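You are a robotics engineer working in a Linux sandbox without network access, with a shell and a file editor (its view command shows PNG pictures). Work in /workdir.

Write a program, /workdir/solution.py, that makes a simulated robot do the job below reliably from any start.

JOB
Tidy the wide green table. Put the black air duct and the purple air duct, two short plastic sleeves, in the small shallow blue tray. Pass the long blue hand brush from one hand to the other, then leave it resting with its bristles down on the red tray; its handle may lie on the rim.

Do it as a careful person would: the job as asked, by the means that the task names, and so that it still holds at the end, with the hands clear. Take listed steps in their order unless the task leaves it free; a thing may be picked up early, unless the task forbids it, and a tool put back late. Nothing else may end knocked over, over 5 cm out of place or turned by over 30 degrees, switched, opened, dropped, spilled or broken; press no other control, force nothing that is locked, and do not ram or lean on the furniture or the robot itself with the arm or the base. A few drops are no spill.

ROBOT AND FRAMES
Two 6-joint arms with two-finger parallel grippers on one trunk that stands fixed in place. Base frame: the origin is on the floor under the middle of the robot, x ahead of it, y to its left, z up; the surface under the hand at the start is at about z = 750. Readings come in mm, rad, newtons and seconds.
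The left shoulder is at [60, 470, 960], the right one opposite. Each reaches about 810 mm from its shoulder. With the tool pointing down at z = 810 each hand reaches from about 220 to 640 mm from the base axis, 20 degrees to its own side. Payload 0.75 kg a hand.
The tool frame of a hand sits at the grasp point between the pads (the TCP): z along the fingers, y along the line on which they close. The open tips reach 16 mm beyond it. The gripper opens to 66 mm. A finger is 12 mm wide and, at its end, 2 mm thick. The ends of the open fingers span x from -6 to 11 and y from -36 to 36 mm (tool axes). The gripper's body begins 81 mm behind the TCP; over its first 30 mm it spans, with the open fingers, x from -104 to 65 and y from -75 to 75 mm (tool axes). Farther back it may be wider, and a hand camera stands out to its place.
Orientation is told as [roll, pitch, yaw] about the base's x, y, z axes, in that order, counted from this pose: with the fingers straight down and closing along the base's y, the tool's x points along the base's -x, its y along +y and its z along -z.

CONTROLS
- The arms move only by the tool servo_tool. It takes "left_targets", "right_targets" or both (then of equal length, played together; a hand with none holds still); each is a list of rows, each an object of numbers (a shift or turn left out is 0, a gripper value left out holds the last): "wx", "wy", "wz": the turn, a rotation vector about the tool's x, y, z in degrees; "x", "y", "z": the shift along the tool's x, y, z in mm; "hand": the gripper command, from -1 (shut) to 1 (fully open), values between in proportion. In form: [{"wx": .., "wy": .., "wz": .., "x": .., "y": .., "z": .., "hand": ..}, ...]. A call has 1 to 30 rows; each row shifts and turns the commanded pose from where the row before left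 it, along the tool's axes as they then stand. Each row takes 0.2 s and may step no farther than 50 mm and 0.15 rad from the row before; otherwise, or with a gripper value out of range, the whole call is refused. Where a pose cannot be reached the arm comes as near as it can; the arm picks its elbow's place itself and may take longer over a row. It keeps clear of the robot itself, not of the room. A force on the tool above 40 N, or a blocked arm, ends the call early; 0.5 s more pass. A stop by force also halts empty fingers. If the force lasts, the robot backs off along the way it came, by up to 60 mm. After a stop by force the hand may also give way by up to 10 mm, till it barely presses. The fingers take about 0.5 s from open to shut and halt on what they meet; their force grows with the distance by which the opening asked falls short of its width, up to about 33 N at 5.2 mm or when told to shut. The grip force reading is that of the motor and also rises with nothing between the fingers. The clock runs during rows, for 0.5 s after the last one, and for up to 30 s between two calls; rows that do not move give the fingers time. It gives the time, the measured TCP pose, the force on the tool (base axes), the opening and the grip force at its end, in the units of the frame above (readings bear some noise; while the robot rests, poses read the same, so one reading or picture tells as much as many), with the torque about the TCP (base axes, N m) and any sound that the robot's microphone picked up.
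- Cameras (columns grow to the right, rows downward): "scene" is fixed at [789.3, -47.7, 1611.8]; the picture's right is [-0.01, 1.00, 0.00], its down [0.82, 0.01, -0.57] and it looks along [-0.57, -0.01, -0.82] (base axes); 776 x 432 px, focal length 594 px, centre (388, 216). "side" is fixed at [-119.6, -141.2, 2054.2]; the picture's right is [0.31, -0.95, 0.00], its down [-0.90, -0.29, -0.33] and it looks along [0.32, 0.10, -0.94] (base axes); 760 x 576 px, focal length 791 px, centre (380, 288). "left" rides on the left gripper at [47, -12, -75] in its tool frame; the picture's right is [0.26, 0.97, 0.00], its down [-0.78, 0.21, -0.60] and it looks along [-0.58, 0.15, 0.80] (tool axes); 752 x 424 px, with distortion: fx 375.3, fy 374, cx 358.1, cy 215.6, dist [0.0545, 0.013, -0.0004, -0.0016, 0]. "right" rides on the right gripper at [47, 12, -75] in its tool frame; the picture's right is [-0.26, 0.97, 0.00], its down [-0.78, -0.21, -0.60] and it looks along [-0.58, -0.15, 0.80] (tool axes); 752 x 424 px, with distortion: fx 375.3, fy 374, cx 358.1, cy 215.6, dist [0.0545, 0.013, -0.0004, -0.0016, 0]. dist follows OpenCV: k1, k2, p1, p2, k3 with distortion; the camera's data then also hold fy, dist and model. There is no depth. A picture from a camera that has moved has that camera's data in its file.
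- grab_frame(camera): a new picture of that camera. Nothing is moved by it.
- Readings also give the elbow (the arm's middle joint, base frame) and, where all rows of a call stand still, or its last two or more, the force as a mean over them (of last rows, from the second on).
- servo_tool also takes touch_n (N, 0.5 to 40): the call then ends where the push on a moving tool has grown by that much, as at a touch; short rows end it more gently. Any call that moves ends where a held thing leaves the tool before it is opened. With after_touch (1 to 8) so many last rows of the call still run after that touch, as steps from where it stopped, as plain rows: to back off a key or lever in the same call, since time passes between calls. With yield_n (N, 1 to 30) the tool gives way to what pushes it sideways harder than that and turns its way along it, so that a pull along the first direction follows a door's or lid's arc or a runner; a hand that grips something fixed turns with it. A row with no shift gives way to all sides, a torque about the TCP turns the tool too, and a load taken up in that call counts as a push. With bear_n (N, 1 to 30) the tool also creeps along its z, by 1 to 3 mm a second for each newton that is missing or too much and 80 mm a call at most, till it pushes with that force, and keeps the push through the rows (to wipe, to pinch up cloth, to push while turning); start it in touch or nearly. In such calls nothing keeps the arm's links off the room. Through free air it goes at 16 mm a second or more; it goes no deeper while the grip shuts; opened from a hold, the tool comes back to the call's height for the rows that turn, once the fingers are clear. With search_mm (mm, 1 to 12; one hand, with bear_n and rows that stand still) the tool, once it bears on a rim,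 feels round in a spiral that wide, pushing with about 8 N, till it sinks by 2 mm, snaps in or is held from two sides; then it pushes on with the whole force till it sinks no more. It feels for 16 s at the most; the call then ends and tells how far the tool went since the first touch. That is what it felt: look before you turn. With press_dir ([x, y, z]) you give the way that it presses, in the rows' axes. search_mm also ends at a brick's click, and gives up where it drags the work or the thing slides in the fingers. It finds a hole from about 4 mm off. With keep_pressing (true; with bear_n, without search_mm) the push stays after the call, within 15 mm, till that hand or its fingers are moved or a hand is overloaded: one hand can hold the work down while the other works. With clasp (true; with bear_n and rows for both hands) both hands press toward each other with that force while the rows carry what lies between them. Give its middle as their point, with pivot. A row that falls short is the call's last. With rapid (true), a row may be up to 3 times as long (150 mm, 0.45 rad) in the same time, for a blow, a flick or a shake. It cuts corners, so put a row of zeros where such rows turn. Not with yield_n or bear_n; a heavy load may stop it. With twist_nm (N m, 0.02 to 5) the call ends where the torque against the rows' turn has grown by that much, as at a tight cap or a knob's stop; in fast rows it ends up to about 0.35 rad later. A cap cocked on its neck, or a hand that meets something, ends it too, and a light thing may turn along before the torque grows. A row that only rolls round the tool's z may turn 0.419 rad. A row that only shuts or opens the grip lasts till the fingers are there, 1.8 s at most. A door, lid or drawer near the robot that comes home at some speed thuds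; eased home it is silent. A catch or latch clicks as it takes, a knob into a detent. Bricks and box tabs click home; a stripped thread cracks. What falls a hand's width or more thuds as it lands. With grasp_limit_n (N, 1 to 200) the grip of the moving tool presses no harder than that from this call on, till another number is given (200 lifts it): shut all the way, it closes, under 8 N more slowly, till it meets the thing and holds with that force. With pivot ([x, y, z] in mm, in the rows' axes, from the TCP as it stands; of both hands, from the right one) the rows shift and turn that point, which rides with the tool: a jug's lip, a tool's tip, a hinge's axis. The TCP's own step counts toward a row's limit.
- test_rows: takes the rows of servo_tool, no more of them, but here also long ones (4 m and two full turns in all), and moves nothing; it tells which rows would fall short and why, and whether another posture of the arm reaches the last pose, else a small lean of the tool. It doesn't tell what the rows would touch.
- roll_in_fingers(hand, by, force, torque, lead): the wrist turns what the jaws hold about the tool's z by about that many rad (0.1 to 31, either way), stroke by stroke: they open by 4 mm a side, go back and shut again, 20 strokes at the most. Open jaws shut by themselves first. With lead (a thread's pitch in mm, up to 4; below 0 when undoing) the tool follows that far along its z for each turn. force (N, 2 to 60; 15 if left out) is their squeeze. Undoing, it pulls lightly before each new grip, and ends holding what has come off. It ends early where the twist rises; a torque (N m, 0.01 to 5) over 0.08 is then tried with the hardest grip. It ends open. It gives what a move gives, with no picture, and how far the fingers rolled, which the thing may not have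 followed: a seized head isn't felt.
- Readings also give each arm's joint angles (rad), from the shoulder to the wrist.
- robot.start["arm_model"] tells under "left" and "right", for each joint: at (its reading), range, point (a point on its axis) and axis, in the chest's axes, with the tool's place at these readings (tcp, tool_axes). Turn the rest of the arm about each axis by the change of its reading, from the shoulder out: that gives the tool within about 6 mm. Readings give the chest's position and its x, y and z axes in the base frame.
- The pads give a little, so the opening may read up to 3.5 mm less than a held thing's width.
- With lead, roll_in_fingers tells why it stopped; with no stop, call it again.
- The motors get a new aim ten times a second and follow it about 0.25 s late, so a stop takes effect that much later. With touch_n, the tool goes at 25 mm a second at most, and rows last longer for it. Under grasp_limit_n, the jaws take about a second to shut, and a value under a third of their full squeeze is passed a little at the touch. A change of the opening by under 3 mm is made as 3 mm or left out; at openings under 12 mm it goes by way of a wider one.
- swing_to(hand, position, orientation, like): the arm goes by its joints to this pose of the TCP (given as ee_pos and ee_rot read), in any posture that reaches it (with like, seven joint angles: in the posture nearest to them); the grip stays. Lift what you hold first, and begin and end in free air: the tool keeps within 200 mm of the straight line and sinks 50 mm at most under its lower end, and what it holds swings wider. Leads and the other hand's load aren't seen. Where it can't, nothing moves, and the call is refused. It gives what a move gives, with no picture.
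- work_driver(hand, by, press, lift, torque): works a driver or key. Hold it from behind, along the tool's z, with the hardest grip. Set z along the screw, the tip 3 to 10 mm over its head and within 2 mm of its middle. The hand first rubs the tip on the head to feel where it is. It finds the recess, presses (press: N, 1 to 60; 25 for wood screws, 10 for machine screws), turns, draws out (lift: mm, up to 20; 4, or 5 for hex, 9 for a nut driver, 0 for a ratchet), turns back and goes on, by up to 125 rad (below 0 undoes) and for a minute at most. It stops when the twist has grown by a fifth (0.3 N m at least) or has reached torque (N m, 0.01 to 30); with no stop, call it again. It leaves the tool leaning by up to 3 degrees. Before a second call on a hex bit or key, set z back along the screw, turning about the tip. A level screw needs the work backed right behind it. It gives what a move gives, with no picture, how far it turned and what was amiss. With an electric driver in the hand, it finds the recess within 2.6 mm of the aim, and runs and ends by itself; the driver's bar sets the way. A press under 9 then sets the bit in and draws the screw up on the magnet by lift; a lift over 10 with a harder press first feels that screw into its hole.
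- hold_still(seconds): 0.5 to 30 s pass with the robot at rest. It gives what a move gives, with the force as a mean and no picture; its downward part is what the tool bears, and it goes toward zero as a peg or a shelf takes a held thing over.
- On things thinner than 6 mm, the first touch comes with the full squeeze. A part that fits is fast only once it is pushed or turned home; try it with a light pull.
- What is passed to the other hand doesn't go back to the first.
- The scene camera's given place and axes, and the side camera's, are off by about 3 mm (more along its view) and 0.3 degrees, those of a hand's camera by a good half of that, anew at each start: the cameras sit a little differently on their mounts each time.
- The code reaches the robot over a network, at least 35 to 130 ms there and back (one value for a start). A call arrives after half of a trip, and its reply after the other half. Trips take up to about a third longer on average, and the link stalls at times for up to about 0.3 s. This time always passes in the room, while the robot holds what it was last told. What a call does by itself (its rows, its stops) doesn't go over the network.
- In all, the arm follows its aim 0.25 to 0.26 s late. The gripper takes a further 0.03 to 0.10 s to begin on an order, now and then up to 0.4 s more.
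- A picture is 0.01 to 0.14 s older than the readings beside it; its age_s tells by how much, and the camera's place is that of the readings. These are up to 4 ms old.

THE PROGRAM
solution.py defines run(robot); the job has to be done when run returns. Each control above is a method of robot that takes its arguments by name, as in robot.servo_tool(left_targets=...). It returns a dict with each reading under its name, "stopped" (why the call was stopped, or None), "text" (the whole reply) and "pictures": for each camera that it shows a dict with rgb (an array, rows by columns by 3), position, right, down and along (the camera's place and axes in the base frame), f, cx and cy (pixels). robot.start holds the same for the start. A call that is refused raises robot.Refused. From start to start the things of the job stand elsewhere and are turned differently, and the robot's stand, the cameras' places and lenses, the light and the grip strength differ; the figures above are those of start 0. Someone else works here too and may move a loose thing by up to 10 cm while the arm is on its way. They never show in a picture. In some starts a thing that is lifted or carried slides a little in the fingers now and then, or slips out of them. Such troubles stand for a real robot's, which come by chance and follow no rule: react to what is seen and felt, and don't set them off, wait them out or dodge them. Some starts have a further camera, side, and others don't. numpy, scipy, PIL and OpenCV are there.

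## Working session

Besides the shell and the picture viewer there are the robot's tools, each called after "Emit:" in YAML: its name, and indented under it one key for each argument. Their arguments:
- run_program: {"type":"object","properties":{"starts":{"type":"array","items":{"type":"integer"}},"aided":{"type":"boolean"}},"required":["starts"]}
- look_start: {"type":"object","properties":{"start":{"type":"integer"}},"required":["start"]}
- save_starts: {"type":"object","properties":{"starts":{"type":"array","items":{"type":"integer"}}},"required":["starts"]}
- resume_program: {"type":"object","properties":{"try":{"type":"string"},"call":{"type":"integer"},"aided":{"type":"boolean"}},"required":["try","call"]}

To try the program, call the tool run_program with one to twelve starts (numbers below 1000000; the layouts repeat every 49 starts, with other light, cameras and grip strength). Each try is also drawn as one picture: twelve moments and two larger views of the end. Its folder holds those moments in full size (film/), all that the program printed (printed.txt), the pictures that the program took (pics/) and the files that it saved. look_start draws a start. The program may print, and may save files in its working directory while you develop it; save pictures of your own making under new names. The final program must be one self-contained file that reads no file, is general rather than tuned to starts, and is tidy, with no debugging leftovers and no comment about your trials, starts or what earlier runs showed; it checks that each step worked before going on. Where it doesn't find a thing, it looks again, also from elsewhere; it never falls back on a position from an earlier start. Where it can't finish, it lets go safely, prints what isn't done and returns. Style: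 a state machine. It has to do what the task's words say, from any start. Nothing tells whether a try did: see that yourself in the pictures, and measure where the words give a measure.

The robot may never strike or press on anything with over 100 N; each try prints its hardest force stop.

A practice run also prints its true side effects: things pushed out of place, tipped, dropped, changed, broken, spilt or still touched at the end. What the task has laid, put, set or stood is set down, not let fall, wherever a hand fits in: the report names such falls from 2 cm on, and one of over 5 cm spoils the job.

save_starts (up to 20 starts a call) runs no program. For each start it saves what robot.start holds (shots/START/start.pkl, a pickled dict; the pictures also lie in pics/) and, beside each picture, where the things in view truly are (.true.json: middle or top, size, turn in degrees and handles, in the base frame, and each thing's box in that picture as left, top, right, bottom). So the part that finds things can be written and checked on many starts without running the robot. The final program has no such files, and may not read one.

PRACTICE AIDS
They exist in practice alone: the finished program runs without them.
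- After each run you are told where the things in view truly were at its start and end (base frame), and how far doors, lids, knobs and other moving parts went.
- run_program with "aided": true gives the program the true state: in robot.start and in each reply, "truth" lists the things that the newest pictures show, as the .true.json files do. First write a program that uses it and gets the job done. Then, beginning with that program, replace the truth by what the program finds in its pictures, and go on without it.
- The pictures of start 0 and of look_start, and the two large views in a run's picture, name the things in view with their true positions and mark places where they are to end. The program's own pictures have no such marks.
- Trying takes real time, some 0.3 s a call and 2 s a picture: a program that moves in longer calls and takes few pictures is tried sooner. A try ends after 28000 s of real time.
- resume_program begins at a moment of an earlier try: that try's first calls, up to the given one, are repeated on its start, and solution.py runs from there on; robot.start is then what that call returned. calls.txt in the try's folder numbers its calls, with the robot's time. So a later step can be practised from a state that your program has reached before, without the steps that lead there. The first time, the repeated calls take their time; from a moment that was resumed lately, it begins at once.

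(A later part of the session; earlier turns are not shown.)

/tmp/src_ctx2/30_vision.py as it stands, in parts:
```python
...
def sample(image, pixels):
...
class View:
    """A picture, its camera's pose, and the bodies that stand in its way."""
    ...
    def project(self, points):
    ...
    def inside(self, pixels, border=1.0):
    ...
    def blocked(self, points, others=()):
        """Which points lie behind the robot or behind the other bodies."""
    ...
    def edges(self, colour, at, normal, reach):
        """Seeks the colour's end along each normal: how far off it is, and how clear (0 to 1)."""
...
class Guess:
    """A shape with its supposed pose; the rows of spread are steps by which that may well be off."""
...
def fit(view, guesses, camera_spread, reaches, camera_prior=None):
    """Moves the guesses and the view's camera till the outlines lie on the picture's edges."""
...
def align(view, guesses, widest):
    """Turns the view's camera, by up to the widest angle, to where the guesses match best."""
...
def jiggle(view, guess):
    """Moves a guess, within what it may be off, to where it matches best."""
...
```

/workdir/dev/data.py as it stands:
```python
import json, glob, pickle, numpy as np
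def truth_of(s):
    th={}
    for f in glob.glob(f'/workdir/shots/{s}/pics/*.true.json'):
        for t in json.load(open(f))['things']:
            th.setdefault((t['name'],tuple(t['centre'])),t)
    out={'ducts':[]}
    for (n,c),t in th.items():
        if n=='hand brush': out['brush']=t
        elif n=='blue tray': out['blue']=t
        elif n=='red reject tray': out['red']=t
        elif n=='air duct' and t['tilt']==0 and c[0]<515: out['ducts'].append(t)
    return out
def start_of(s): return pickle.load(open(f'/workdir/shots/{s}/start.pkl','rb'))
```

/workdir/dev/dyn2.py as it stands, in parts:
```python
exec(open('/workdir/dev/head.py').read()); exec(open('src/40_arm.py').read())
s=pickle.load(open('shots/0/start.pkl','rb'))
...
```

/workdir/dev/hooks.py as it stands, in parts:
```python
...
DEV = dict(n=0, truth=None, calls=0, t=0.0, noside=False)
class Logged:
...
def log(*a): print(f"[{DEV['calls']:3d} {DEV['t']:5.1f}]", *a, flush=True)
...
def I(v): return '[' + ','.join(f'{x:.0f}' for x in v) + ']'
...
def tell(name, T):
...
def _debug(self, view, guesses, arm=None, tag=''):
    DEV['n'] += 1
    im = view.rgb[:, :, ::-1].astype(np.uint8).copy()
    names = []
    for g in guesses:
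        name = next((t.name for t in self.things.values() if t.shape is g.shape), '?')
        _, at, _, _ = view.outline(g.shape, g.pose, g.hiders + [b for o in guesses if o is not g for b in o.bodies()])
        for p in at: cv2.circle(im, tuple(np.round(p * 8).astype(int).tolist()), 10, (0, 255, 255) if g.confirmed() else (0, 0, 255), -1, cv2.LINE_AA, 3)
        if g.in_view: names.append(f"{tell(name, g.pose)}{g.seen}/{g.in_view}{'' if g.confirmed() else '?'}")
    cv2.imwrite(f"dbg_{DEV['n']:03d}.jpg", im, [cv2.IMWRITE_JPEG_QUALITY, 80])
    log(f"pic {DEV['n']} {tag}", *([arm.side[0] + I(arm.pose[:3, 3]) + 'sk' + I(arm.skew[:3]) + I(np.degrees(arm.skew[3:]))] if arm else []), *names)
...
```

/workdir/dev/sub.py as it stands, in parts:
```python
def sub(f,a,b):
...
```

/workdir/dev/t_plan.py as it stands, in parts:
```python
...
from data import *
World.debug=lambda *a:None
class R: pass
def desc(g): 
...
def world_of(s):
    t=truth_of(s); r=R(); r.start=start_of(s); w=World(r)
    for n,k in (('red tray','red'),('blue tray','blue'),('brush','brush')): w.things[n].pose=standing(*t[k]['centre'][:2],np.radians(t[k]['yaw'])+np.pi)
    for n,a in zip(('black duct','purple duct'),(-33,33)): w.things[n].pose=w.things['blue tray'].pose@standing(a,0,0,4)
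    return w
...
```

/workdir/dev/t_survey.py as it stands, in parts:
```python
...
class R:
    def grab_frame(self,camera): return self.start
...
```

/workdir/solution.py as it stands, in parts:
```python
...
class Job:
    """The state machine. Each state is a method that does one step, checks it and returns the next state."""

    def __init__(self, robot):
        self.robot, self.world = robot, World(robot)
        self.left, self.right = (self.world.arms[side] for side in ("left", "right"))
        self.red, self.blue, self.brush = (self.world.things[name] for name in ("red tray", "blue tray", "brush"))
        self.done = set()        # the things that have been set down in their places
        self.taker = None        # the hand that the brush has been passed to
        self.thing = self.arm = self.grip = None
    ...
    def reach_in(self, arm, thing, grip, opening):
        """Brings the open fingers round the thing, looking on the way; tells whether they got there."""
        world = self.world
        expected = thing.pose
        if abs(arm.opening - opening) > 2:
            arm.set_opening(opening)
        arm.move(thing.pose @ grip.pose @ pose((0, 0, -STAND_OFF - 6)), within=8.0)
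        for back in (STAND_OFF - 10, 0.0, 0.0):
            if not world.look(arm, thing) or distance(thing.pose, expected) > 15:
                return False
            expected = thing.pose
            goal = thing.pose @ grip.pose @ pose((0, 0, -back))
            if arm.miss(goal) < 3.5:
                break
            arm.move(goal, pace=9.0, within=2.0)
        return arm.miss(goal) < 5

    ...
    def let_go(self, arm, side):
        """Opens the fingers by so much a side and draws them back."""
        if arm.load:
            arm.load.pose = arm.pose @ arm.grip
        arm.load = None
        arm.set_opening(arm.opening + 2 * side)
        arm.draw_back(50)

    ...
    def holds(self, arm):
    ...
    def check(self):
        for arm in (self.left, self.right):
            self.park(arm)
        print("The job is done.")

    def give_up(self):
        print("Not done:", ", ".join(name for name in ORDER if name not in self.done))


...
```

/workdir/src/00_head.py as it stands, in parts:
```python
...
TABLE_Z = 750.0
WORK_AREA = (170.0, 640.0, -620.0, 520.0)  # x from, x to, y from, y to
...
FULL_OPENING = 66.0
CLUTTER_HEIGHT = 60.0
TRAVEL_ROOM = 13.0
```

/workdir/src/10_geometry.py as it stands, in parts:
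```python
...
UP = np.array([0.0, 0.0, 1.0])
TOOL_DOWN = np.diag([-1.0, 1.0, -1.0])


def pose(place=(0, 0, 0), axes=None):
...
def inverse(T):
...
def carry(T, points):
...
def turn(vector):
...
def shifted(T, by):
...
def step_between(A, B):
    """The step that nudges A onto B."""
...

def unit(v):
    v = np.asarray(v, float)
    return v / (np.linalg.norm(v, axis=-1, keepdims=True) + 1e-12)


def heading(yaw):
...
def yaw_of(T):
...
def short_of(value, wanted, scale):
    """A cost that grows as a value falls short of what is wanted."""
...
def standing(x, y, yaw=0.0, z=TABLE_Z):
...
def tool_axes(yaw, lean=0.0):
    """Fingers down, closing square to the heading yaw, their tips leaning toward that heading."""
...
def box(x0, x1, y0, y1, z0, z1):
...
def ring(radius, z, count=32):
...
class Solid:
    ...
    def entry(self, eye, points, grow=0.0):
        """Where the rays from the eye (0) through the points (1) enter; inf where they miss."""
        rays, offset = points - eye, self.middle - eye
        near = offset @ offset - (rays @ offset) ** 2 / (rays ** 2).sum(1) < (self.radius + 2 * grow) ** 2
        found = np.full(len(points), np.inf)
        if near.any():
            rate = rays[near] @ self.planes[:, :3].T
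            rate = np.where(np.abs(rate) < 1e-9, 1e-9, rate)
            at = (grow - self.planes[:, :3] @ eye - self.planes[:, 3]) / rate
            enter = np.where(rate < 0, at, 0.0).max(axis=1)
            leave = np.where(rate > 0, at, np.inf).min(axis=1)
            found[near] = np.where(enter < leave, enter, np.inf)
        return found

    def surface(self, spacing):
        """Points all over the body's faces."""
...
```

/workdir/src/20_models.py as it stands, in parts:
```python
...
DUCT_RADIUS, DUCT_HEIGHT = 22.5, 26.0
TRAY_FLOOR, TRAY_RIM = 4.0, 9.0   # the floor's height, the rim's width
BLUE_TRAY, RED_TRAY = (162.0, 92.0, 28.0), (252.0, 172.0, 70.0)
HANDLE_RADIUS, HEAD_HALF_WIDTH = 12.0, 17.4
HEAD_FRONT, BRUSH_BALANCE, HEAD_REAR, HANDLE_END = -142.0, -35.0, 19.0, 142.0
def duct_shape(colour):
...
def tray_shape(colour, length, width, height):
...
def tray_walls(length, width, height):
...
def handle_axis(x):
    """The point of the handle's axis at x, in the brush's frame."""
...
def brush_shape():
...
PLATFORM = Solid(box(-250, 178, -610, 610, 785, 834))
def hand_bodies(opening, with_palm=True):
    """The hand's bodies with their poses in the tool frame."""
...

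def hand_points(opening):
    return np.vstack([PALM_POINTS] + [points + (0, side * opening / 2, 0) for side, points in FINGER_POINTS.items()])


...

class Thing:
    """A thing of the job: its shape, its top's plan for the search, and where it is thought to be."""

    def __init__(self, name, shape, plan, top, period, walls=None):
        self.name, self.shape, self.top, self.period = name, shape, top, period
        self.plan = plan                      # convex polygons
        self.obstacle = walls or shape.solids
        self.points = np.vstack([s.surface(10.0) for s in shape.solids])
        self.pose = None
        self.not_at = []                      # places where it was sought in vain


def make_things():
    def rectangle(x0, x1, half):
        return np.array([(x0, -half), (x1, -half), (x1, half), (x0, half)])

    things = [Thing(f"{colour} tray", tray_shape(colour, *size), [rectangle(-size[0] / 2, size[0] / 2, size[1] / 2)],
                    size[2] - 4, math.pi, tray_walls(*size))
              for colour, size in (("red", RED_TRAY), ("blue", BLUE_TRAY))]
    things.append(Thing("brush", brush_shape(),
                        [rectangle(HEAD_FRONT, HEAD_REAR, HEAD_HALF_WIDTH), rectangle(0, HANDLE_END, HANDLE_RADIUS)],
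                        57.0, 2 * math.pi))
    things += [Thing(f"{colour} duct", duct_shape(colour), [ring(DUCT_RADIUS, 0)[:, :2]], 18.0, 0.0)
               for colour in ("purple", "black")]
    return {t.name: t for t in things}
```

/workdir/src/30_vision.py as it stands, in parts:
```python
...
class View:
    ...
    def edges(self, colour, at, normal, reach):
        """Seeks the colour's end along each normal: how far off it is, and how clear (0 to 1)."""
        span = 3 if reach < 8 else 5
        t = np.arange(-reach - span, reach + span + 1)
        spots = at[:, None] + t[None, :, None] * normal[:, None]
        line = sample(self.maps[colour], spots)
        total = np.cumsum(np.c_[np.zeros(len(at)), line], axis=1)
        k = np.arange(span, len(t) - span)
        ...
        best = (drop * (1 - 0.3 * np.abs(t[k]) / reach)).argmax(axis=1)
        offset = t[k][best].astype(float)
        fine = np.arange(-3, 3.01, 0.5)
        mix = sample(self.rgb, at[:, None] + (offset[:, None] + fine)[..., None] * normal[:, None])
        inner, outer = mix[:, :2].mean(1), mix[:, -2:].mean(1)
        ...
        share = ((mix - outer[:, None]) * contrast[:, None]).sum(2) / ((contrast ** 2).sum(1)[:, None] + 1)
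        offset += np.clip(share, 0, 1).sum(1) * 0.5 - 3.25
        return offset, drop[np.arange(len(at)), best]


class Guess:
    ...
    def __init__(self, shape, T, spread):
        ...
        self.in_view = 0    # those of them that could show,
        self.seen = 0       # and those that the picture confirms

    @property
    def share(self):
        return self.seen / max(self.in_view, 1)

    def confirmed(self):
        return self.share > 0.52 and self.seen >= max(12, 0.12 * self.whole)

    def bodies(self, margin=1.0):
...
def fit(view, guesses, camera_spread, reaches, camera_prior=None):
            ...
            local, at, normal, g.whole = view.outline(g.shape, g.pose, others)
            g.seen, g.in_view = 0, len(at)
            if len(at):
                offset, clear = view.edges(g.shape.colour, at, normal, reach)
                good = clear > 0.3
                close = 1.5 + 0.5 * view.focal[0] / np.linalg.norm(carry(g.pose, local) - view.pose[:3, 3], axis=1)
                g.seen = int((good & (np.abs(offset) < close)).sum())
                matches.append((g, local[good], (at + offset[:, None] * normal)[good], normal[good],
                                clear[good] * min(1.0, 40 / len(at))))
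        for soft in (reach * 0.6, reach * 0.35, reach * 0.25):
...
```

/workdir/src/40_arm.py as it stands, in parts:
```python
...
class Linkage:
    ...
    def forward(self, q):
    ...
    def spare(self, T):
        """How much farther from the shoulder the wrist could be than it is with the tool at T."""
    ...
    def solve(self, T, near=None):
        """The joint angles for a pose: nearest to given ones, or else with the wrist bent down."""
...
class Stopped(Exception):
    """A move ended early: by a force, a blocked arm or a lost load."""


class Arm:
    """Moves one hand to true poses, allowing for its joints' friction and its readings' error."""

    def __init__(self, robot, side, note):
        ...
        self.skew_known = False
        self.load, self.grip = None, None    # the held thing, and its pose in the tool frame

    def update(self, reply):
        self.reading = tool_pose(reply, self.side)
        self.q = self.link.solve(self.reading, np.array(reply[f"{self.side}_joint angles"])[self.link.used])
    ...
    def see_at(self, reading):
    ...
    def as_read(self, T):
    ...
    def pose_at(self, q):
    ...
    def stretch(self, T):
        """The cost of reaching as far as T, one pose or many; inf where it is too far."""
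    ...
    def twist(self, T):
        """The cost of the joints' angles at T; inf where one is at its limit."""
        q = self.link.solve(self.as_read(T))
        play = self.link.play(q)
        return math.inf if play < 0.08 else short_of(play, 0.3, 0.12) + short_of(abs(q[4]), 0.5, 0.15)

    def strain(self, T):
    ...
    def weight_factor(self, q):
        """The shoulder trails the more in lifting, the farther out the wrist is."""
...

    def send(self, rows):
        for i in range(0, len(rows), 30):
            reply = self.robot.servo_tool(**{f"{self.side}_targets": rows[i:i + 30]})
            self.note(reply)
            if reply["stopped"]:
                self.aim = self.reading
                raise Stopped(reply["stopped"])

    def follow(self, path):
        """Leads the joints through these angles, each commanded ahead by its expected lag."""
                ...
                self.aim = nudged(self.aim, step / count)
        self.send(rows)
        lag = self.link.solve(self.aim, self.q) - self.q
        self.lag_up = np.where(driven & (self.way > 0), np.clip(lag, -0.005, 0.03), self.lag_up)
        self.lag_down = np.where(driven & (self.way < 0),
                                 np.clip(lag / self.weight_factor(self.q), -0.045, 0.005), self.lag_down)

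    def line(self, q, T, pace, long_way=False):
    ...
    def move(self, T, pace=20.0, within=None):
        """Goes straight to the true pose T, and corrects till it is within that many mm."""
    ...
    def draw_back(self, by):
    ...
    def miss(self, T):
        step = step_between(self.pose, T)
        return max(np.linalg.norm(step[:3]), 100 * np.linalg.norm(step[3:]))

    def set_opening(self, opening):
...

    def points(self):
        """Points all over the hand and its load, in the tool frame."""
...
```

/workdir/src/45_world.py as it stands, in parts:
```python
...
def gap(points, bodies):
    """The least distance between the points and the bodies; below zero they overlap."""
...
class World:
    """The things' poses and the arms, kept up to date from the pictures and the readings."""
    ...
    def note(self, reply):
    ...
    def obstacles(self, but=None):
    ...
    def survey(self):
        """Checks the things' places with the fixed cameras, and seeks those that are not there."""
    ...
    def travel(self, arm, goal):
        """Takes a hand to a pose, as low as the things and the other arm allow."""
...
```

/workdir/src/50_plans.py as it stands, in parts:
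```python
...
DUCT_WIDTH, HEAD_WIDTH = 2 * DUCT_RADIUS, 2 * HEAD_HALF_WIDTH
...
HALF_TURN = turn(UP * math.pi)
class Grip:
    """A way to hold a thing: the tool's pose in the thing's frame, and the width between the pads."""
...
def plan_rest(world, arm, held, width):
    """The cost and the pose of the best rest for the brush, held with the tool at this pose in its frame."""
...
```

Emit:
run_program:
  starts: [7]

```text
start 7: the program ran to its end; ended at 227 s after 98 calls; force stops 0; side effects: none; picture: runs/014_start7/film.png
truly, at the start (base frame, mm): air duct middle [479.0, 91.0, 763.0], turned -75.0 degrees; blue tray middle [456.0, 197.0, 764.0], turned 172.0 degrees; air duct middle [476.0, 2.0, 763.0], turned 154.0 degrees; hand brush middle [301.0, -128.0, 789.0], turned -86.0 degrees; red reject tray middle [475.0, -200.0, 785.0], turned -90.0 degrees; fan power button middle [576.0, 195.0, 773.0], slid to -0.0 (shut 0.0, open 2.0); battery cell middle [595.0, 147.0, 768.0], turned -90.0 degrees; fan housing middle [595.0, 190.0, 774.0], turned -90.0 degrees; fan housing middle [589.0, -70.0, 774.0], turned -95.0 degrees; air duct middle [670.0, 150.0, 763.0], turned -90.0 degrees; motor shaft middle [672.0, -5.0, 780.0], turned to 0.0 degrees (shut 0.0, open 360.0); handle cover middle [598.0, 336.0, 760.0], turned -6.0 degrees; impeller middle [672.0, 255.0, 789.0], turned -90.0 degrees; motor core middle [672.0, -5.0, 764.0], turned -90.0 degrees; cell spring middle [583.0, -146.0, 764.0], slid to -0.0 (shut 0.0, open 3.0); handle cover middle [601.0, 336.0, 754.0], turned -3.0 degrees
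truly, at the end (base frame, mm): air duct middle [479.0, 91.0, 763.0], turned -75.0 degrees; blue tray middle [456.0, 197.0, 764.0], turned 172.0 degrees; air duct middle [476.0, 2.0, 763.0], turned 154.0 degrees; hand brush middle [301.0, -128.0, 789.0], turned -86.0 degrees; red reject tray middle [475.0, -200.0, 785.0], turned -90.0 degrees; fan power button middle [576.0, 195.0, 773.0], slid to -0.0 (shut 0.0, open 2.0); battery cell middle [595.0, 147.0, 768.0], turned -90.0 degrees; fan housing middle [595.0, 190.0, 774.0], turned -90.0 degrees; fan housing middle [589.0, -70.0, 774.0], turned -95.0 degrees; air duct middle [670.0, 150.0, 763.0], turned -90.0 degrees; motor shaft middle [672.0, -5.0, 780.0], turned to 0.0 degrees (shut 0.0, open 360.0); handle cover middle [598.0, 336.0, 760.0], turned -6.0 degrees; impeller middle [672.0, 255.0, 789.0], turned -90.0 degrees; motor core middle [672.0, -5.0, 764.0], turned -90.0 degrees; cell spring middle [583.0, -146.0, 764.0], slid to -0.0 (shut 0.0, open 3.0); handle cover middle [601.0, 336.0, 754.0], turned -3.0 degrees
truly, parts that move: fan power button slides from 0 (shut) to 2 (open) mm: -0 at the start, -0 to -0 on the way, -0 at the end; motor shaft turns from 0 (shut) to 360 (open) degrees: 0 at the start, 0 to 0 on the way, 0 at the end; cell spring slides from 0 (shut) to 3 (open) mm: -0 at the start, -0 to -0 on the way, -0 at the end
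[  7  12.7] right hand would fall short: row 9, 10, 11, 12, 13, 14, 15, 16, 17, 18, 19, 20, 21, 22, 23, 24, 25, 26 (row 9: the arm would meet the robot's body; short by 4.0 mm and 0.0 rad; no clear posture reaches the last pose from here; it does with the tool turned by [0.0, 0.524, 0.0] rad about the base axes)
[ 12  24.3] 41 205 at [199,-432,876] aim [195,-433,778] F [-1,-1,8] room 26.8 right hand would fall short: row 9, 10, 11, 12, 13, 14, 15, 
[ 24  50.9] 41 215 at [208,-432,875] aim [205,-434,777] F [-1,2,7] room 26.0 every row is in reach
[ 36  77.4] 41 225 at [218,-432,875] aim [214,-432,777] F [0,-2,9] room 26.2 every row is in reach
[ 48 103.9] 41 235 at [228,-432,875] aim [225,-434,776] F [1,1,8] room 29.1 every row is in reach
[ 61 133.4] 60 205 at [198,-431,898] aim [194,-432,778] F [-0,-1,8] room 40.0 right hand would fall short: row 21, 22, 23, 24, 25, 26 (row
[ 73 164.2] 60 215 at [209,-432,898] aim [205,-434,777] F [0,2,8] room 40.0 every row is in reach
[ 85 195.0] 60 225 at [219,-432,897] aim [215,-433,777] F [0,-1,9] room 40.0 every row is in reach
[ 97 225.6] 60 235 at [228,-433,896] aim [225,-433,776] F [0,1,7] room 40.0 every row is in reach
```

```bash
cd /workdir && sed -n '25,40p' runs/014_start7/calls.txt | cut -c1-220; python3 dev/mont.py /tmp/m.png 2 0.9 runs/014_start7/film/0{4,5}*.png
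```

```text
25 52.1 s servo_tool
26 53.6 s servo_tool
27 55.4 s servo_tool
28 57.3 s servo_tool
29 59.1 s servo_tool
30 61.0 s servo_tool
31 61.1 s test_rows
32 66.5 s servo_tool
33 69.8 s servo_tool
34 73.0 s servo_tool
35 76.3 s servo_tool
36 77.4 s hold_still
37 78.7 s servo_tool
38 79.9 s servo_tool
39 81.8 s servo_tool
40 83.6 s servo_tool
```

View /tmp/m.png

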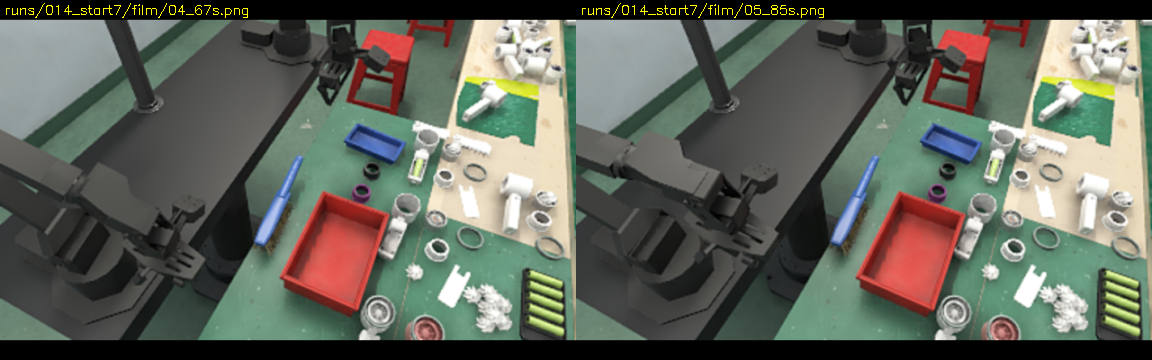

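```bash
cd /workdir && cat > /tmp/exp5.py <<'E'
def run(robot):
    robot=Logged(robot)
    World.debug=World.debug_route=lambda *a,**k:None
    w=World(robot); w.survey()
    R=w.arms['right']
    first=True
    for opening in (41,60):
      R.set_opening(opening)
      for x in (205,212,219,226,233):
        T=pose((x,-300,880),tool_axes(math.pi/2))
        w.travel(R,T); R.move(T,within=1.5)
        t=robot.test_rows(right_targets=[{'z':4.0}]*26)['text']
        if first:
            for rows in ([{'z':8.0}]*12,[{}]*2,[{'z':-8.0}]*2,[{'z':-8.0}]*8):
                r=robot.servo_tool(right_targets=rows); w.note(r); log({k:v for k,v in r.items() if not k.startswith(('left','right','chest','pic','text'))},r['text'].split('time_s')[0][:400],'|',r['text'][-120:].replace('\n','/'),r['right_ee_pos'])
            R.aim=R.reading; first=False
        m=t.split('row ')[1].split(',')[0] if 'short' in t else None
        room=lambda k: gap(carry(R.aim@pose((0,0,4*k)),hand_points(opening)),[(PLATFORM,np.eye(4),0)])
        log(opening,x,'aim',I(R.aim[:3,3]),'short at',m,'room %.1f'%room(int(m.split()[0]) if m else 26))
E
python3 build.py /tmp/exp5.py
```

```text
1528 lines dev
```

Emit:
run_program:
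  starts: [20]
  aided: true

```text
start 20: the program ran to its end; ended at 40 s after 46 calls; force stops 0; side effects: none; picture: runs/015_start20/film.png
truly, at the start (base frame, mm): air duct middle [333.0, 138.0, 763.0], turned -45.0 degrees; blue tray middle [293.0, 241.0, 764.0], turned 1.0 degrees; air duct middle [439.0, -19.0, 763.0], turned -100.0 degrees; hand brush middle [274.0, -66.0, 789.0], turned -90.0 degrees; red reject tray middle [425.0, -200.0, 785.0], turned -90.0 degrees; fan power button middle [526.0, 195.0, 773.0], slid to -0.0 (shut 0.0, open 2.0); cell spring middle [533.0, -146.0, 764.0], slid to -0.0 (shut 0.0, open 3.0); fan housing middle [545.0, 190.0, 774.0], turned -90.0 degrees; battery cell middle [545.0, 147.0, 768.0], turned -90.0 degrees; trim ring middle [550.0, -309.0, 816.0], turned -90.0 degrees; motor lead middle [574.0, 261.0, 789.0]; air duct middle [550.0, -306.0, 799.0], turned -90.0 degrees; fan housing middle [539.0, -70.0, 774.0], turned -95.0 degrees; impeller middle [550.0, -306.0, 797.0], turned -90.0 degrees; cell spring middle [545.0, 113.0, 763.0], slid to 1.3 (shut 0.0, open 3.0); handle cover middle [548.0, 336.0, 760.0], turned -6.0 degrees
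truly, at the end (base frame, mm): air duct middle [333.0, 138.0, 763.0], turned -45.0 degrees; blue tray middle [293.0, 241.0, 764.0], turned 1.0 degrees; air duct middle [439.0, -19.0, 763.0], turned -100.0 degrees; hand brush middle [274.0, -66.0, 789.0], turned -90.0 degrees; red reject tray middle [425.0, -200.0, 785.0], turned -90.0 degrees; fan power button middle [526.0, 195.0, 773.0], slid to -0.0 (shut 0.0, open 2.0); fan housing middle [545.0, 190.0, 774.0], turned -90.0 degrees; battery cell middle [545.0, 147.0, 768.0], turned -90.0 degrees; motor lead middle [574.0, 261.0, 789.0]; cell spring middle [545.0, 113.0, 763.0], slid to 1.3 (shut 0.0, open 3.0); handle cover middle [548.0, 336.0, 760.0], turned -6.0 degrees; impeller middle [622.0, 255.0, 789.0], turned -90.0 degrees; handle cover middle [551.0, 336.0, 754.0], turned -3.0 degrees; handle cover middle [554.0, 338.0, 757.0], turned 7.0 degrees; handle cover middle [548.0, 338.0, 751.0], turned 4.0 degrees; trim ring middle [550.0, -309.0, 816.0], turned -90.0 degrees
truly, parts that move: fan power button slides from 0 (shut) to 2 (open) mm: -0 at the start, -0 to -0 on the way, -0 at the end; cell spring slides from 0 (shut) to 3 (open) mm: -0 at the start, -0 to 1.3 on the way, 1.3 at the end
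 'centre': [425.0, -200.0, 785.0], 'size': [252.0, 172.0, 70.0], 'yaw': -90.0, 'tilt': 0, 'foot_top_z': [750.0, 820.0]}, {'name': 'fan power button', 'centre': [526.0, 195.0, 773.0], 'handles': [[524.0, 195.0, 773.0]], 'moves': 'slides', 'axis': [1.0, 0.0, 0.0], 'now': -0.0, 'shut_open': [0.0, 2.0]}, {'name': 'fan housing', 'centre': [545.0, 190.0, 774.0], 'size': [176.0, 62.0, 56.0], 'yaw': -90.0, 'tilt': 7, 'foot_top_z': [735.0, 814.0]}, {'name': 'battery cell', 'centre': [545.0, 147.0, 768.0], 'size': [65.0, 17.0, 17.0], 'yaw': -90.0, 'tilt': 8, 'foot_top_z': [755.0, 781.0]}, {'name': 'motor lead', 'centre': [574.0, 261.0, 789.0], 'corners': [[596.0, 254.0, 771.0], [566.0, 270.0, 781.0], [566.0, 252.0, 811.0], [593.0, 252.0, 771.0]], 'top_z': 813.0}, {'name': 'cell spring', 'centre': [545.0, 113.0, 763.0], 'moves': 'slides', 'axis': [0.0, -0.99, -0.13], 'now': 1.3, 'shut_open': [0.0, 3.0]}, {'name': 'handle cover', 'centre': [548.0, 336.0, 760.0], 'size': [104.0, 36.0, 3.0], 'yaw': -6.0, 'tilt': 0, 'foot_top_z': [759.0, 762.0]}, {'name': 'impeller', 'centre': [622.0, 255.0, 789.0], 'size': [36.0, 35.0, 14.0], 'yaw': -90.0, 'tilt': 0, 'foot_top_z': [782.0, 796.0]}, {'name': 'handle cover', 'centre': [551.0, 336.0, 754.0], 'size': [104.0, 36.0, 3.0], 'yaw': -3.0, 'tilt': 0, 'foot_top_z': [753.0, 756.0]}, {'name': 'handle cover', 'centre': [554.0, 338.0, 757.0], 'size': [104.0, 36.0, 3.0], 'yaw': 7.0, 'tilt': 0, 'foot_top_z': [756.0, 759.0]}, {'name': 'handle cover', 'centre': [548.0, 338.0, 751.0], 'size': [104.0, 36.0, 3.0], 'yaw': 4.0, 'tilt': 0, 'foot_top_z': [750.0, 753.0]}, {'name': 'air duct', 'centre': [620.0, 150.0, 763.0], 'size': [52.0, 49.0, 26.0], 'yaw': -90.0, 'tilt': 0, 'foot_top_z': [750.0, 776.0]}]}  |  of: [3.665, -2.269]/chest position: [-0.1, -0.0, 959.9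]/chest axes: [[1.0, 0.0, 0.0], [0.0, 1.0, 0.0], [0.0, 0.0, 1.0]] [199.9, -302.2, 912.5]
[ 10  17.2] 41 205 aim [200,-302,912] short at 12 room 15.6
[ 13  18.8] 41 212 aim [207,-306,871] short at 14 room -5.3
[ 16  20.4] 41 219 aim [214,-306,870] short at 19 room -6.1
[ 20  22.9] 41 226 aim [224,-305,877] short at None room -13.4
[ 23  24.8] 41 233 aim [232,-302,874] short at None room -9.9
[ 29  29.1] 60 205 aim [204,-299,879] short at 10 room -6.5
[ 34  32.3] 60 212 aim [210,-304,877] short at 12 room -5.5
[ 38  34.7] 60 219 aim [216,-305,878] short at 16 room -5.4
[ 41  36.5] 60 226 aim [228,-301,881] short at 26 ( room -9.6
[ 46  39.7] 60 233 aim [227,-307,870] short at 20 room -4.6
```

```bash
cd /workdir && head -4 runs/015_start20/log.txt | python3 -c "
import sys,re
for l in sys.stdin: print(re.sub(r\"'truth': \[.*\]\}\",'',l)[:700])"
```

```text
head: cannot open 'runs/015_start20/log.txt' for reading: No such file or directory
```

```bash
cd /workdir && head -4 runs/015_start20/printed.txt | python3 -c "
import sys,re
for l in sys.stdin: print(re.sub(r\"'truth': \[.*\]\}\",'',l)[:700])"
```

```text
[  7  13.1] {'stopped': None, 'time_s': 13.1,   |  z of: [0.0, -2.269]/chest position: [-0.1, -0.0, 959.9]/chest axes: [[1.0, 0.0, 0.0], [0.0, 1.0, 0.0], [0.0, 0.0, 1.0]] [205.1, -296.2, 842.4]

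[  8  14.0] {'stopped': None, 'time_s': 14.0,   |  z of: [0.0, -2.269]/chest position: [-0.1, -0.0, 959.9]/chest axes: [[1.0, 0.0, 0.0], [0.0, 1.0, 0.0], [0.0, 0.0, 1.0]] [205.0, -296.3, 842.2]

[  9  15.0] {'stopped': None, 'time_s': 15.0,   |  of: [3.665, -2.269]/chest position: [-0.1, -0.0, 959.9]/chest axes: [[1.0, 0.0, 0.0], [0.0, 1.0, 0.0], [0.0, 0.0, 1.0]] [199.5, -302.6, 849.8]

[ 10  17.2] {'stopped': None, 'time_s': 17.2,   |  of: [3.665, -2.269]/chest position: [-0.1, -0.0, 959.9]/chest axes: [[1.0, 0.0, 0.0], [0.0, 1.0, 0.0], [0.0, 0.0, 1.0]] [199.9, -302.2, 912.5]
```

```bash
cd /workdir && ls runs/015_start20; grep -o "{'stopped[^[]*" runs/015_start20/printed.txt | head -2 | cut -c1-300; grep -rhoE "(fell|fall[s]?) short[^/]{0,200}" runs/*/printed.txt runs/*/log.txt | sort | uniq -c | sort -rn | head -5; grep -l "short" runs/*/calls.txt | head
```

```text
calls.txt
film
film.png
pics
printed.txt
solution.py
{'stopped': None, 'time_s': 13.1, 'truth': 
{'stopped': None, 'time_s': 14.0, 'truth': 
      1 fall short: row 9, 10, 11, 12, 13, 14, 15, 16, 17, 18, 19, 20, 21, 22, 23, 24, 25, 26 (row 9: the arm would meet the robot's body; short by 4.0 mm and 0.0 rad; no clear posture reaches the last pose from here; 
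      1 fall short: row 9, 10, 11, 12, 13, 14, 15, 
      1 fall short: row 21, 22, 23, 24, 25, 26 (row
```

```bash
cd /workdir && cat > /tmp/lay.py <<'E'
import sys; sys.argv=['x','[]']; sys.path.insert(0,'/workdir/dev')
exec(open('/workdir/dev/t_plan.py').read())
w=world_of(0); L=w.arms['left']; w.things['blue tray'].pose=standing(350,300)
gs=[Grip((x,0,52),tool_axes(0,math.radians(l))@HALF_TURN,HEAD_WIDTH,0,'front') for x in (-115,-105,-95,-85,-75) for l in (35,40,45,50,55)]
gs+=[Grip((x,0,52),tool_axes(0,math.radians(l)),HEAD_WIDTH,0,'front') for x in (-115,-95,-75) for l in (40,50,55)]
gs+=[Grip(handle_axis(x),tool_axes(math.pi,math.radians(l)),24,0,'rear') for x,l in((40,30),(45,35),(50,39),(55,43))]
gs+=[Grip((5,0,52),tool_axes(math.pi,math.radians(l))@r,HEAD_WIDTH,0,'rear') for l in(22,27) for r in (np.eye(3),HALF_TURN)]
for t in ((425,-200),(475,-200),(375,-250),(425,-250),(475,-300)):
    w.things['red tray'].pose=standing(*t,math.pi/2); out=[]
    for g in gs:
        c,T=plan_rest(w,L,g.pose,g.width)
        if T is not None: out.append((c+((g.pose[0,3]+35)/48)**4*(g.width>30),f"{desc(g)} c{c:.0f} sp{L.link.spare(T@g.pose):.0f} rm{gap(carry(T@g.pose,hand_points(g.width+14)),w.obstacles(w.things['brush'])):.0f}"))
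    print(t,' | '.join(s for _,s in sorted(out)[:7]))
E
OMP_NUM_THREADS=1 python3 /tmp/lay.py
```

```text
(425, -200) 56r43N c3 sp55 rm9 | 51r39N c3 sp45 rm7 | 46r35N c6 sp39 rm6 | 41r30N c12 sp25 rm5 | -97f40F c10 sp39 rm4 | -87f40F c13 sp29 rm5 | -96f40N c12 sp38 rm3
(475, -200) 56r43N c7 sp37 rm5 | 51r39N c13 sp21 rm6 | 46r35N c17 sp17 rm4 | -107f40F c23 sp19 rm2 | -107f45F c25 sp28 rm-1 | -117f40F c22 sp23 rm1 | -116f40N c26 sp22 rm-0
(375, -250) 56r43N c5 sp44 rm5 | 51r39N c8 sp28 rm7 | 46r35N c13 sp25 rm4 | -107f40F c16 sp27 rm3 | -97f40F c18 sp20 rm4 | -87f45F c21 sp22 rm2 | -96f40N c20 sp20 rm3
(425, -250) 56r43N c14 sp20 rm5 | 51r39N c21 sp19 rm2 | 46r35N c34 sp11 rm-1 | -107f55F c37 sp37 rm-4 | -117f55F c34 sp46 rm-4 | -116f55N c35 sp46 rm-4 | -107f50F c38 sp35 rm-4
(475, -300) 
```

```bash
cd /workdir && python3 - <<'E'
exec(open('dev/sub.py').read())
# ---------------- geometry / models
sub('src/10_geometry.py','''def unit(v):''','''def offset(A, B, lever):
    """How far two poses are apart; a turn counts by what it moves the end of a lever."""
    step = step_between(A, B)
    return max(np.linalg.norm(step[:3]), lever * np.linalg.norm(step[3:]))


def unit(v):''')
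s=open('src/20_models.py').read()
a=s.index('class Thing:')
s=s[:a]+'''class Thing:
    """A thing of the job: its shape, its top's plan for the search, and where it is thought to be."""

    def __init__(self, name, shape, plan, top, period, middle=(0, 0, 0), attitudes=(), size=None):
        self.name, self.shape, self.top, self.period = name, shape, top, period
        self.plan = plan                      # convex polygons
        self.middle = np.array(middle, float)
        self.attitudes = attitudes            # the ways in which it can lie
        self.size = size                      # a tray's length, width and height
        self.obstacle = tray_walls(*size) if size else shape.solids
        self.points = np.vstack([s.surface(10.0) for s in shape.solids])
        self.pose = None
        self.askew = False                    # it may lie in any way and on anything
        self.not_at = []                      # places where it was sought in vain

    def set_on(self, spot, attitude):
        """Its pose, turned so, with its middle over a spot and its lowest point on it."""
        x, y, _ = attitude @ self.middle
        return spot @ pose((-x, -y, -(self.points @ attitude[2]).min()), attitude)

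    def inset(self, points):
        """How far the points lie within a tray's outer edge, seen from above."""
        return (np.array(self.size[:2]) / 2 - np.abs(carry(inverse(self.pose), points)[..., :2])).min(axis=-1)


def make_things():
    def rectangle(x0, x1, half):
        return np.array([(x0, -half), (x1, -half), (x1, half), (x0, half)])

    things = [Thing(f"{colour} tray", tray_shape(colour, *size), [rectangle(-size[0] / 2, size[0] / 2, size[1] / 2)],
                    size[2] - 4, math.pi, size=size)
              for colour, size in (("red", RED_TRAY), ("blue", BLUE_TRAY))]
    rolled = [turn(UP * yaw) @ turn((roll, 0, 0)) for yaw in (0, math.pi) for roll in (0, -math.pi / 2, math.pi / 2)]
    things.append(Thing("brush", brush_shape(),
                        [rectangle(HEAD_FRONT, HEAD_REAR, HEAD_HALF_WIDTH), rectangle(0, HANDLE_END, HANDLE_RADIUS)],
                        57.0, 2 * math.pi, (BRUSH_BALANCE, 0, 52), rolled))
    tipped = [np.eye(3), UPSIDE_DOWN] + [turn(UP * k * math.pi / 4) @ turn((0, math.pi / 2, 0)) for k in range(8)]
    things += [Thing(f"{colour} duct", duct_shape(colour), [ring(DUCT_RADIUS, 0)[:, :2]], 18.0, 0.0,
                     (0, 0, DUCT_HEIGHT / 2), tipped)
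               for colour in ("purple", "black")]
    return {t.name: t for t in things}
'''
open('src/20_models.py','w').write(s)
sub('src/10_geometry.py','TOOL_DOWN = np.diag([-1.0, 1.0, -1.0])','TOOL_DOWN = np.diag([-1.0, 1.0, -1.0])\nHALF_TURN = np.diag([-1.0, -1.0, 1.0])\nUPSIDE_DOWN = np.diag([1.0, -1.0, -1.0])')
# ---------------- vision
sub('src/30_vision.py','''        self.seen = 0       # and those that the picture confirms

    @property
    def share(self):
        return self.seen / max(self.in_view, 1)

    def confirmed(self):
        return self.share > 0.52 and self.seen >= max(12, 0.12 * self.whole)
''','''        self.telling = 0    # those that have a background of another colour,
        self.seen = 0       # and those that the picture confirms
        self.closeness = 0  # how snugly the outline lies on the edges, from 0 to 1

    @property
    def share(self):
        return self.seen / max(self.telling, 1)

    def confirmed(self):
        return self.share > 0.56 and self.seen >= max(12, 0.08 * self.whole, 0.35 * self.in_view)

    def refuted(self):
        return self.share < 0.4 and self.telling >= max(8, 0.08 * self.whole)
''')
sub('src/30_vision.py','''            g.seen, g.in_view = 0, len(at)
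''','''            g.in_view, g.telling, g.seen, g.closeness = len(at), 0, 0, 0
''')
sub('src/30_vision.py','''                g.seen = int((good & (np.abs(offset) < close)).sum())
                matches.append((g, local[good], (at + offset[:, None] * normal)[good], normal[good],
''','''                seen = good & (np.abs(off) < close)
                alike = np.minimum(*(sample(view.maps[g.shape.colour], at + d * normal) for d in (-3, 4))) > 0.6
                g.seen, g.telling = int(seen.sum()), int((seen | ~alike).sum())
                g.closeness = (good / (1 + (2 * off / close) ** 2)).sum() / (g.telling + 5)
                matches.append((g, local[good], (at + off[:, None] * normal)[good], normal[good],
''')
sub('src/30_vision.py','offset, clear = view.edges(','off, clear = view.edges(')
s=open('src/30_vision.py').read()
s=s.replace('offset = t[k][best]','off = t[k][best]').replace('(offset[:, None] + fine)','(off[:, None] + fine)').replace('offset += np.clip','off += np.clip').replace('return offset, drop','return off, drop')
open('src/30_vision.py','w').write(s)
sub('src/10_geometry.py','''        rays, offset = points - eye, self.middle - eye
        near = offset @ offset - (rays @ offset) ** 2 /''','''        rays, toward = points - eye, self.middle - eye
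        near = toward @ toward - (rays @ toward) ** 2 /''')
# ---------------- arm
sub('src/40_arm.py','''    """A move ended early: by a force, a blocked arm or a lost load."""
''','''    """A move ended early: by a force, a blocked arm or a lost load."""

    def __init__(self, arm, why):
        super().__init__(why)
        self.arm = arm
''')
sub('src/40_arm.py','''# the held thing, and its pose in the tool frame
''','''# the held thing, and its pose in the tool frame
        self.sag = 0.0                       # the angle by which that may sink between the pads
        self.troubles = []                   # the poses at which something went wrong
''')
sub('src/40_arm.py','''        """The cost of the joints' angles at T; inf where one is at its limit."""
        q = self.link.solve(self.as_read(T))
        play = self.link.play(q)
        return math.inf if play < 0.08 else short_of(play, 0.3, 0.12) + short_of(abs(q[4]), 0.5, 0.15)
''','''        """The cost of the joints' angles at T, and of earlier troubles near it; inf at a joint's limit."""
        q = self.link.solve(self.as_read(T))
        play = self.link.play(q)
        if play < 0.08:
            return math.inf
        troubles = sum(12 * math.exp(-(offset(T, where, 100) / 30) ** 2) for where in self.troubles)
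        return short_of(play, 0.3, 0.12) + short_of(abs(q[4]), 0.5, 0.15) + troubles
''')
sub('src/40_arm.py','''            reply = self.robot.servo_tool(**{f"{self.side}_targets": rows[i:i + 30]})
            self.note(reply)
            if reply["stopped"]:
                self.aim = self.reading
                raise Stopped(reply["stopped"])
''','''            try:
                reply = self.robot.servo_tool(**{f"{self.side}_targets": rows[i:i + 30]}, **options)
            except self.robot.Refused as refusal:
                self.aim = self.reading
                raise Stopped(self, str(refusal)) from refusal
            self.note(reply)
            if reply["stopped"]:
                self.aim = self.reading
                raise Stopped(self, reply["stopped"])
''')
sub('src/40_arm.py','def send(self, rows):','def send(self, rows, **options):')
sub('src/40_arm.py','def follow(self, path):','def follow(self, path, **options):')
sub('src/40_arm.py','''        self.send(rows)
        lag = self.link.solve(self.aim, self.q) - self.q
        self.lag_up = np.where(driven & (self.way > 0), np.clip(lag, -0.005, 0.03), self.lag_up)
        self.lag_down = np.where(driven & (self.way < 0),
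                                 np.clip(lag / self.weight_factor(self.q), -0.045, 0.005), self.lag_down)
''','''        self.send(rows, **options)
        self.learn_lag(driven)

    def learn_lag(self, driven):
        """Notes how far the joints trail. More than friction explains means that the robot cut the command short."""
        lag, factor = self.link.solve(self.aim, self.q) - self.q, self.weight_factor(self.q)
        up, down = np.clip(lag, -0.008, 0.03), np.clip(lag, -0.045 * factor, 0.008)
        self.lag_up = np.where(driven & (self.way > 0), up, self.lag_up)
        self.lag_down = np.where(driven & (self.way < 0), down / factor, self.lag_down)
        likely = np.where(self.way > 0, up, down)
        self.debug_lag(lag, likely)  # DEV
        if np.abs(lag - likely)[driven].max(initial=0) > 0.012:
            self.aim = self.link.forward(self.q + likely)
''')
sub('src/40_arm.py','''        step = step_between(self.pose, T)
        return max(np.linalg.norm(step[:3]), 100 * np.linalg.norm(step[3:]))
''','''        return offset(self.pose, T, 100)
''')
s=open('src/40_arm.py').read()
a=s.index('    def points(self):')
s=s[:a]+'''    def holds(self):
        return self.load is not None and self.opening > 12

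    def points(self, T):
        """Points all over the hand at T, and over its load, as far down as that may sink."""
        points = carry(T, hand_points(self.opening))
        if self.load is None:
            return points
        load = carry(T @ self.grip, self.load.points)
        load[:, 2] -= self.sag * np.linalg.norm(load[:, :2] - T[:2, 3], axis=1)
        return np.vstack([points, load])

    def shows(self, T, points):
        """The share of the points that the hand's camera would see from T, past the fingers."""
        local = carry(inverse(T), points)
        seen = carry(inverse(self.camera), local)
        free = (np.abs(seen[:, :2]) < seen[:, 2:] * (0.85, 0.5)).all(axis=1)
        for solid, place in hand_bodies(self.opening, with_palm=False):
            free &= solid.entry(self.camera[:3, 3] - place[:3, 3], local - place[:3, 3]) > 1
        return free.mean()
'''
open('src/40_arm.py','w').write(s)
E
cat > src/45_world.py <<'E'
# ------------------------------------------------------------------ what is known of the table

def loose(shift, angle):
    """The spread of a pose that may be off in every way."""
    return np.diag([shift] * 3 + [angle] * 3)


RIGID = loose(1e-3, 1e-5)


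def at_rest(thing, T, shift, angle):
    """The spread of a thing that rests at T: on something level, unless it lies askew."""
    if not thing.askew:
        return np.diag([shift, shift, 0.3, 1e-3, 1e-3, angle if thing.period else 1e-4])
    turns = T[:3, :3].T * np.array([[angle], [angle], [angle if thing.period else 1e-4]])
    return block_diag(np.diag([shift, shift, shift / 3]), turns)


def in_fingers(hand, T, shift, angle):
    """The spread of a held thing at T: it may slide and pivot between the pads, and be off in every way."""
    x, y, z = hand[:3, :3].T
    pivot = np.r_[np.cross(y, T[:3, 3] - hand[:3, 3]), y]
    return np.vstack([loose(shift, angle), np.r_[5 * x, 0, 0, 0], np.r_[5 * z, 0, 0, 0], 0.14 * pivot])


def distance(A, B):
    return np.linalg.norm(A[:2, 3] - B[:2, 3])


def gap(points, bodies):
    """The least distance between the points and the bodies, up to 40 mm; below zero they overlap."""
    low, high = points.min(axis=0), points.max(axis=0)
    least = 40.0
    for solid, T, _ in bodies:
        corners = carry(T, solid.corners)
        near_low, near_high = corners.min(axis=0) - max(least, 0), corners.max(axis=0) + max(least, 0)
        if (near_low < high).all() and (low < near_high).all():
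            near = points[((near_low < points) & (points < near_high)).all(axis=1)]
            least = solid.depth(carry(inverse(T), near)).min(initial=least)
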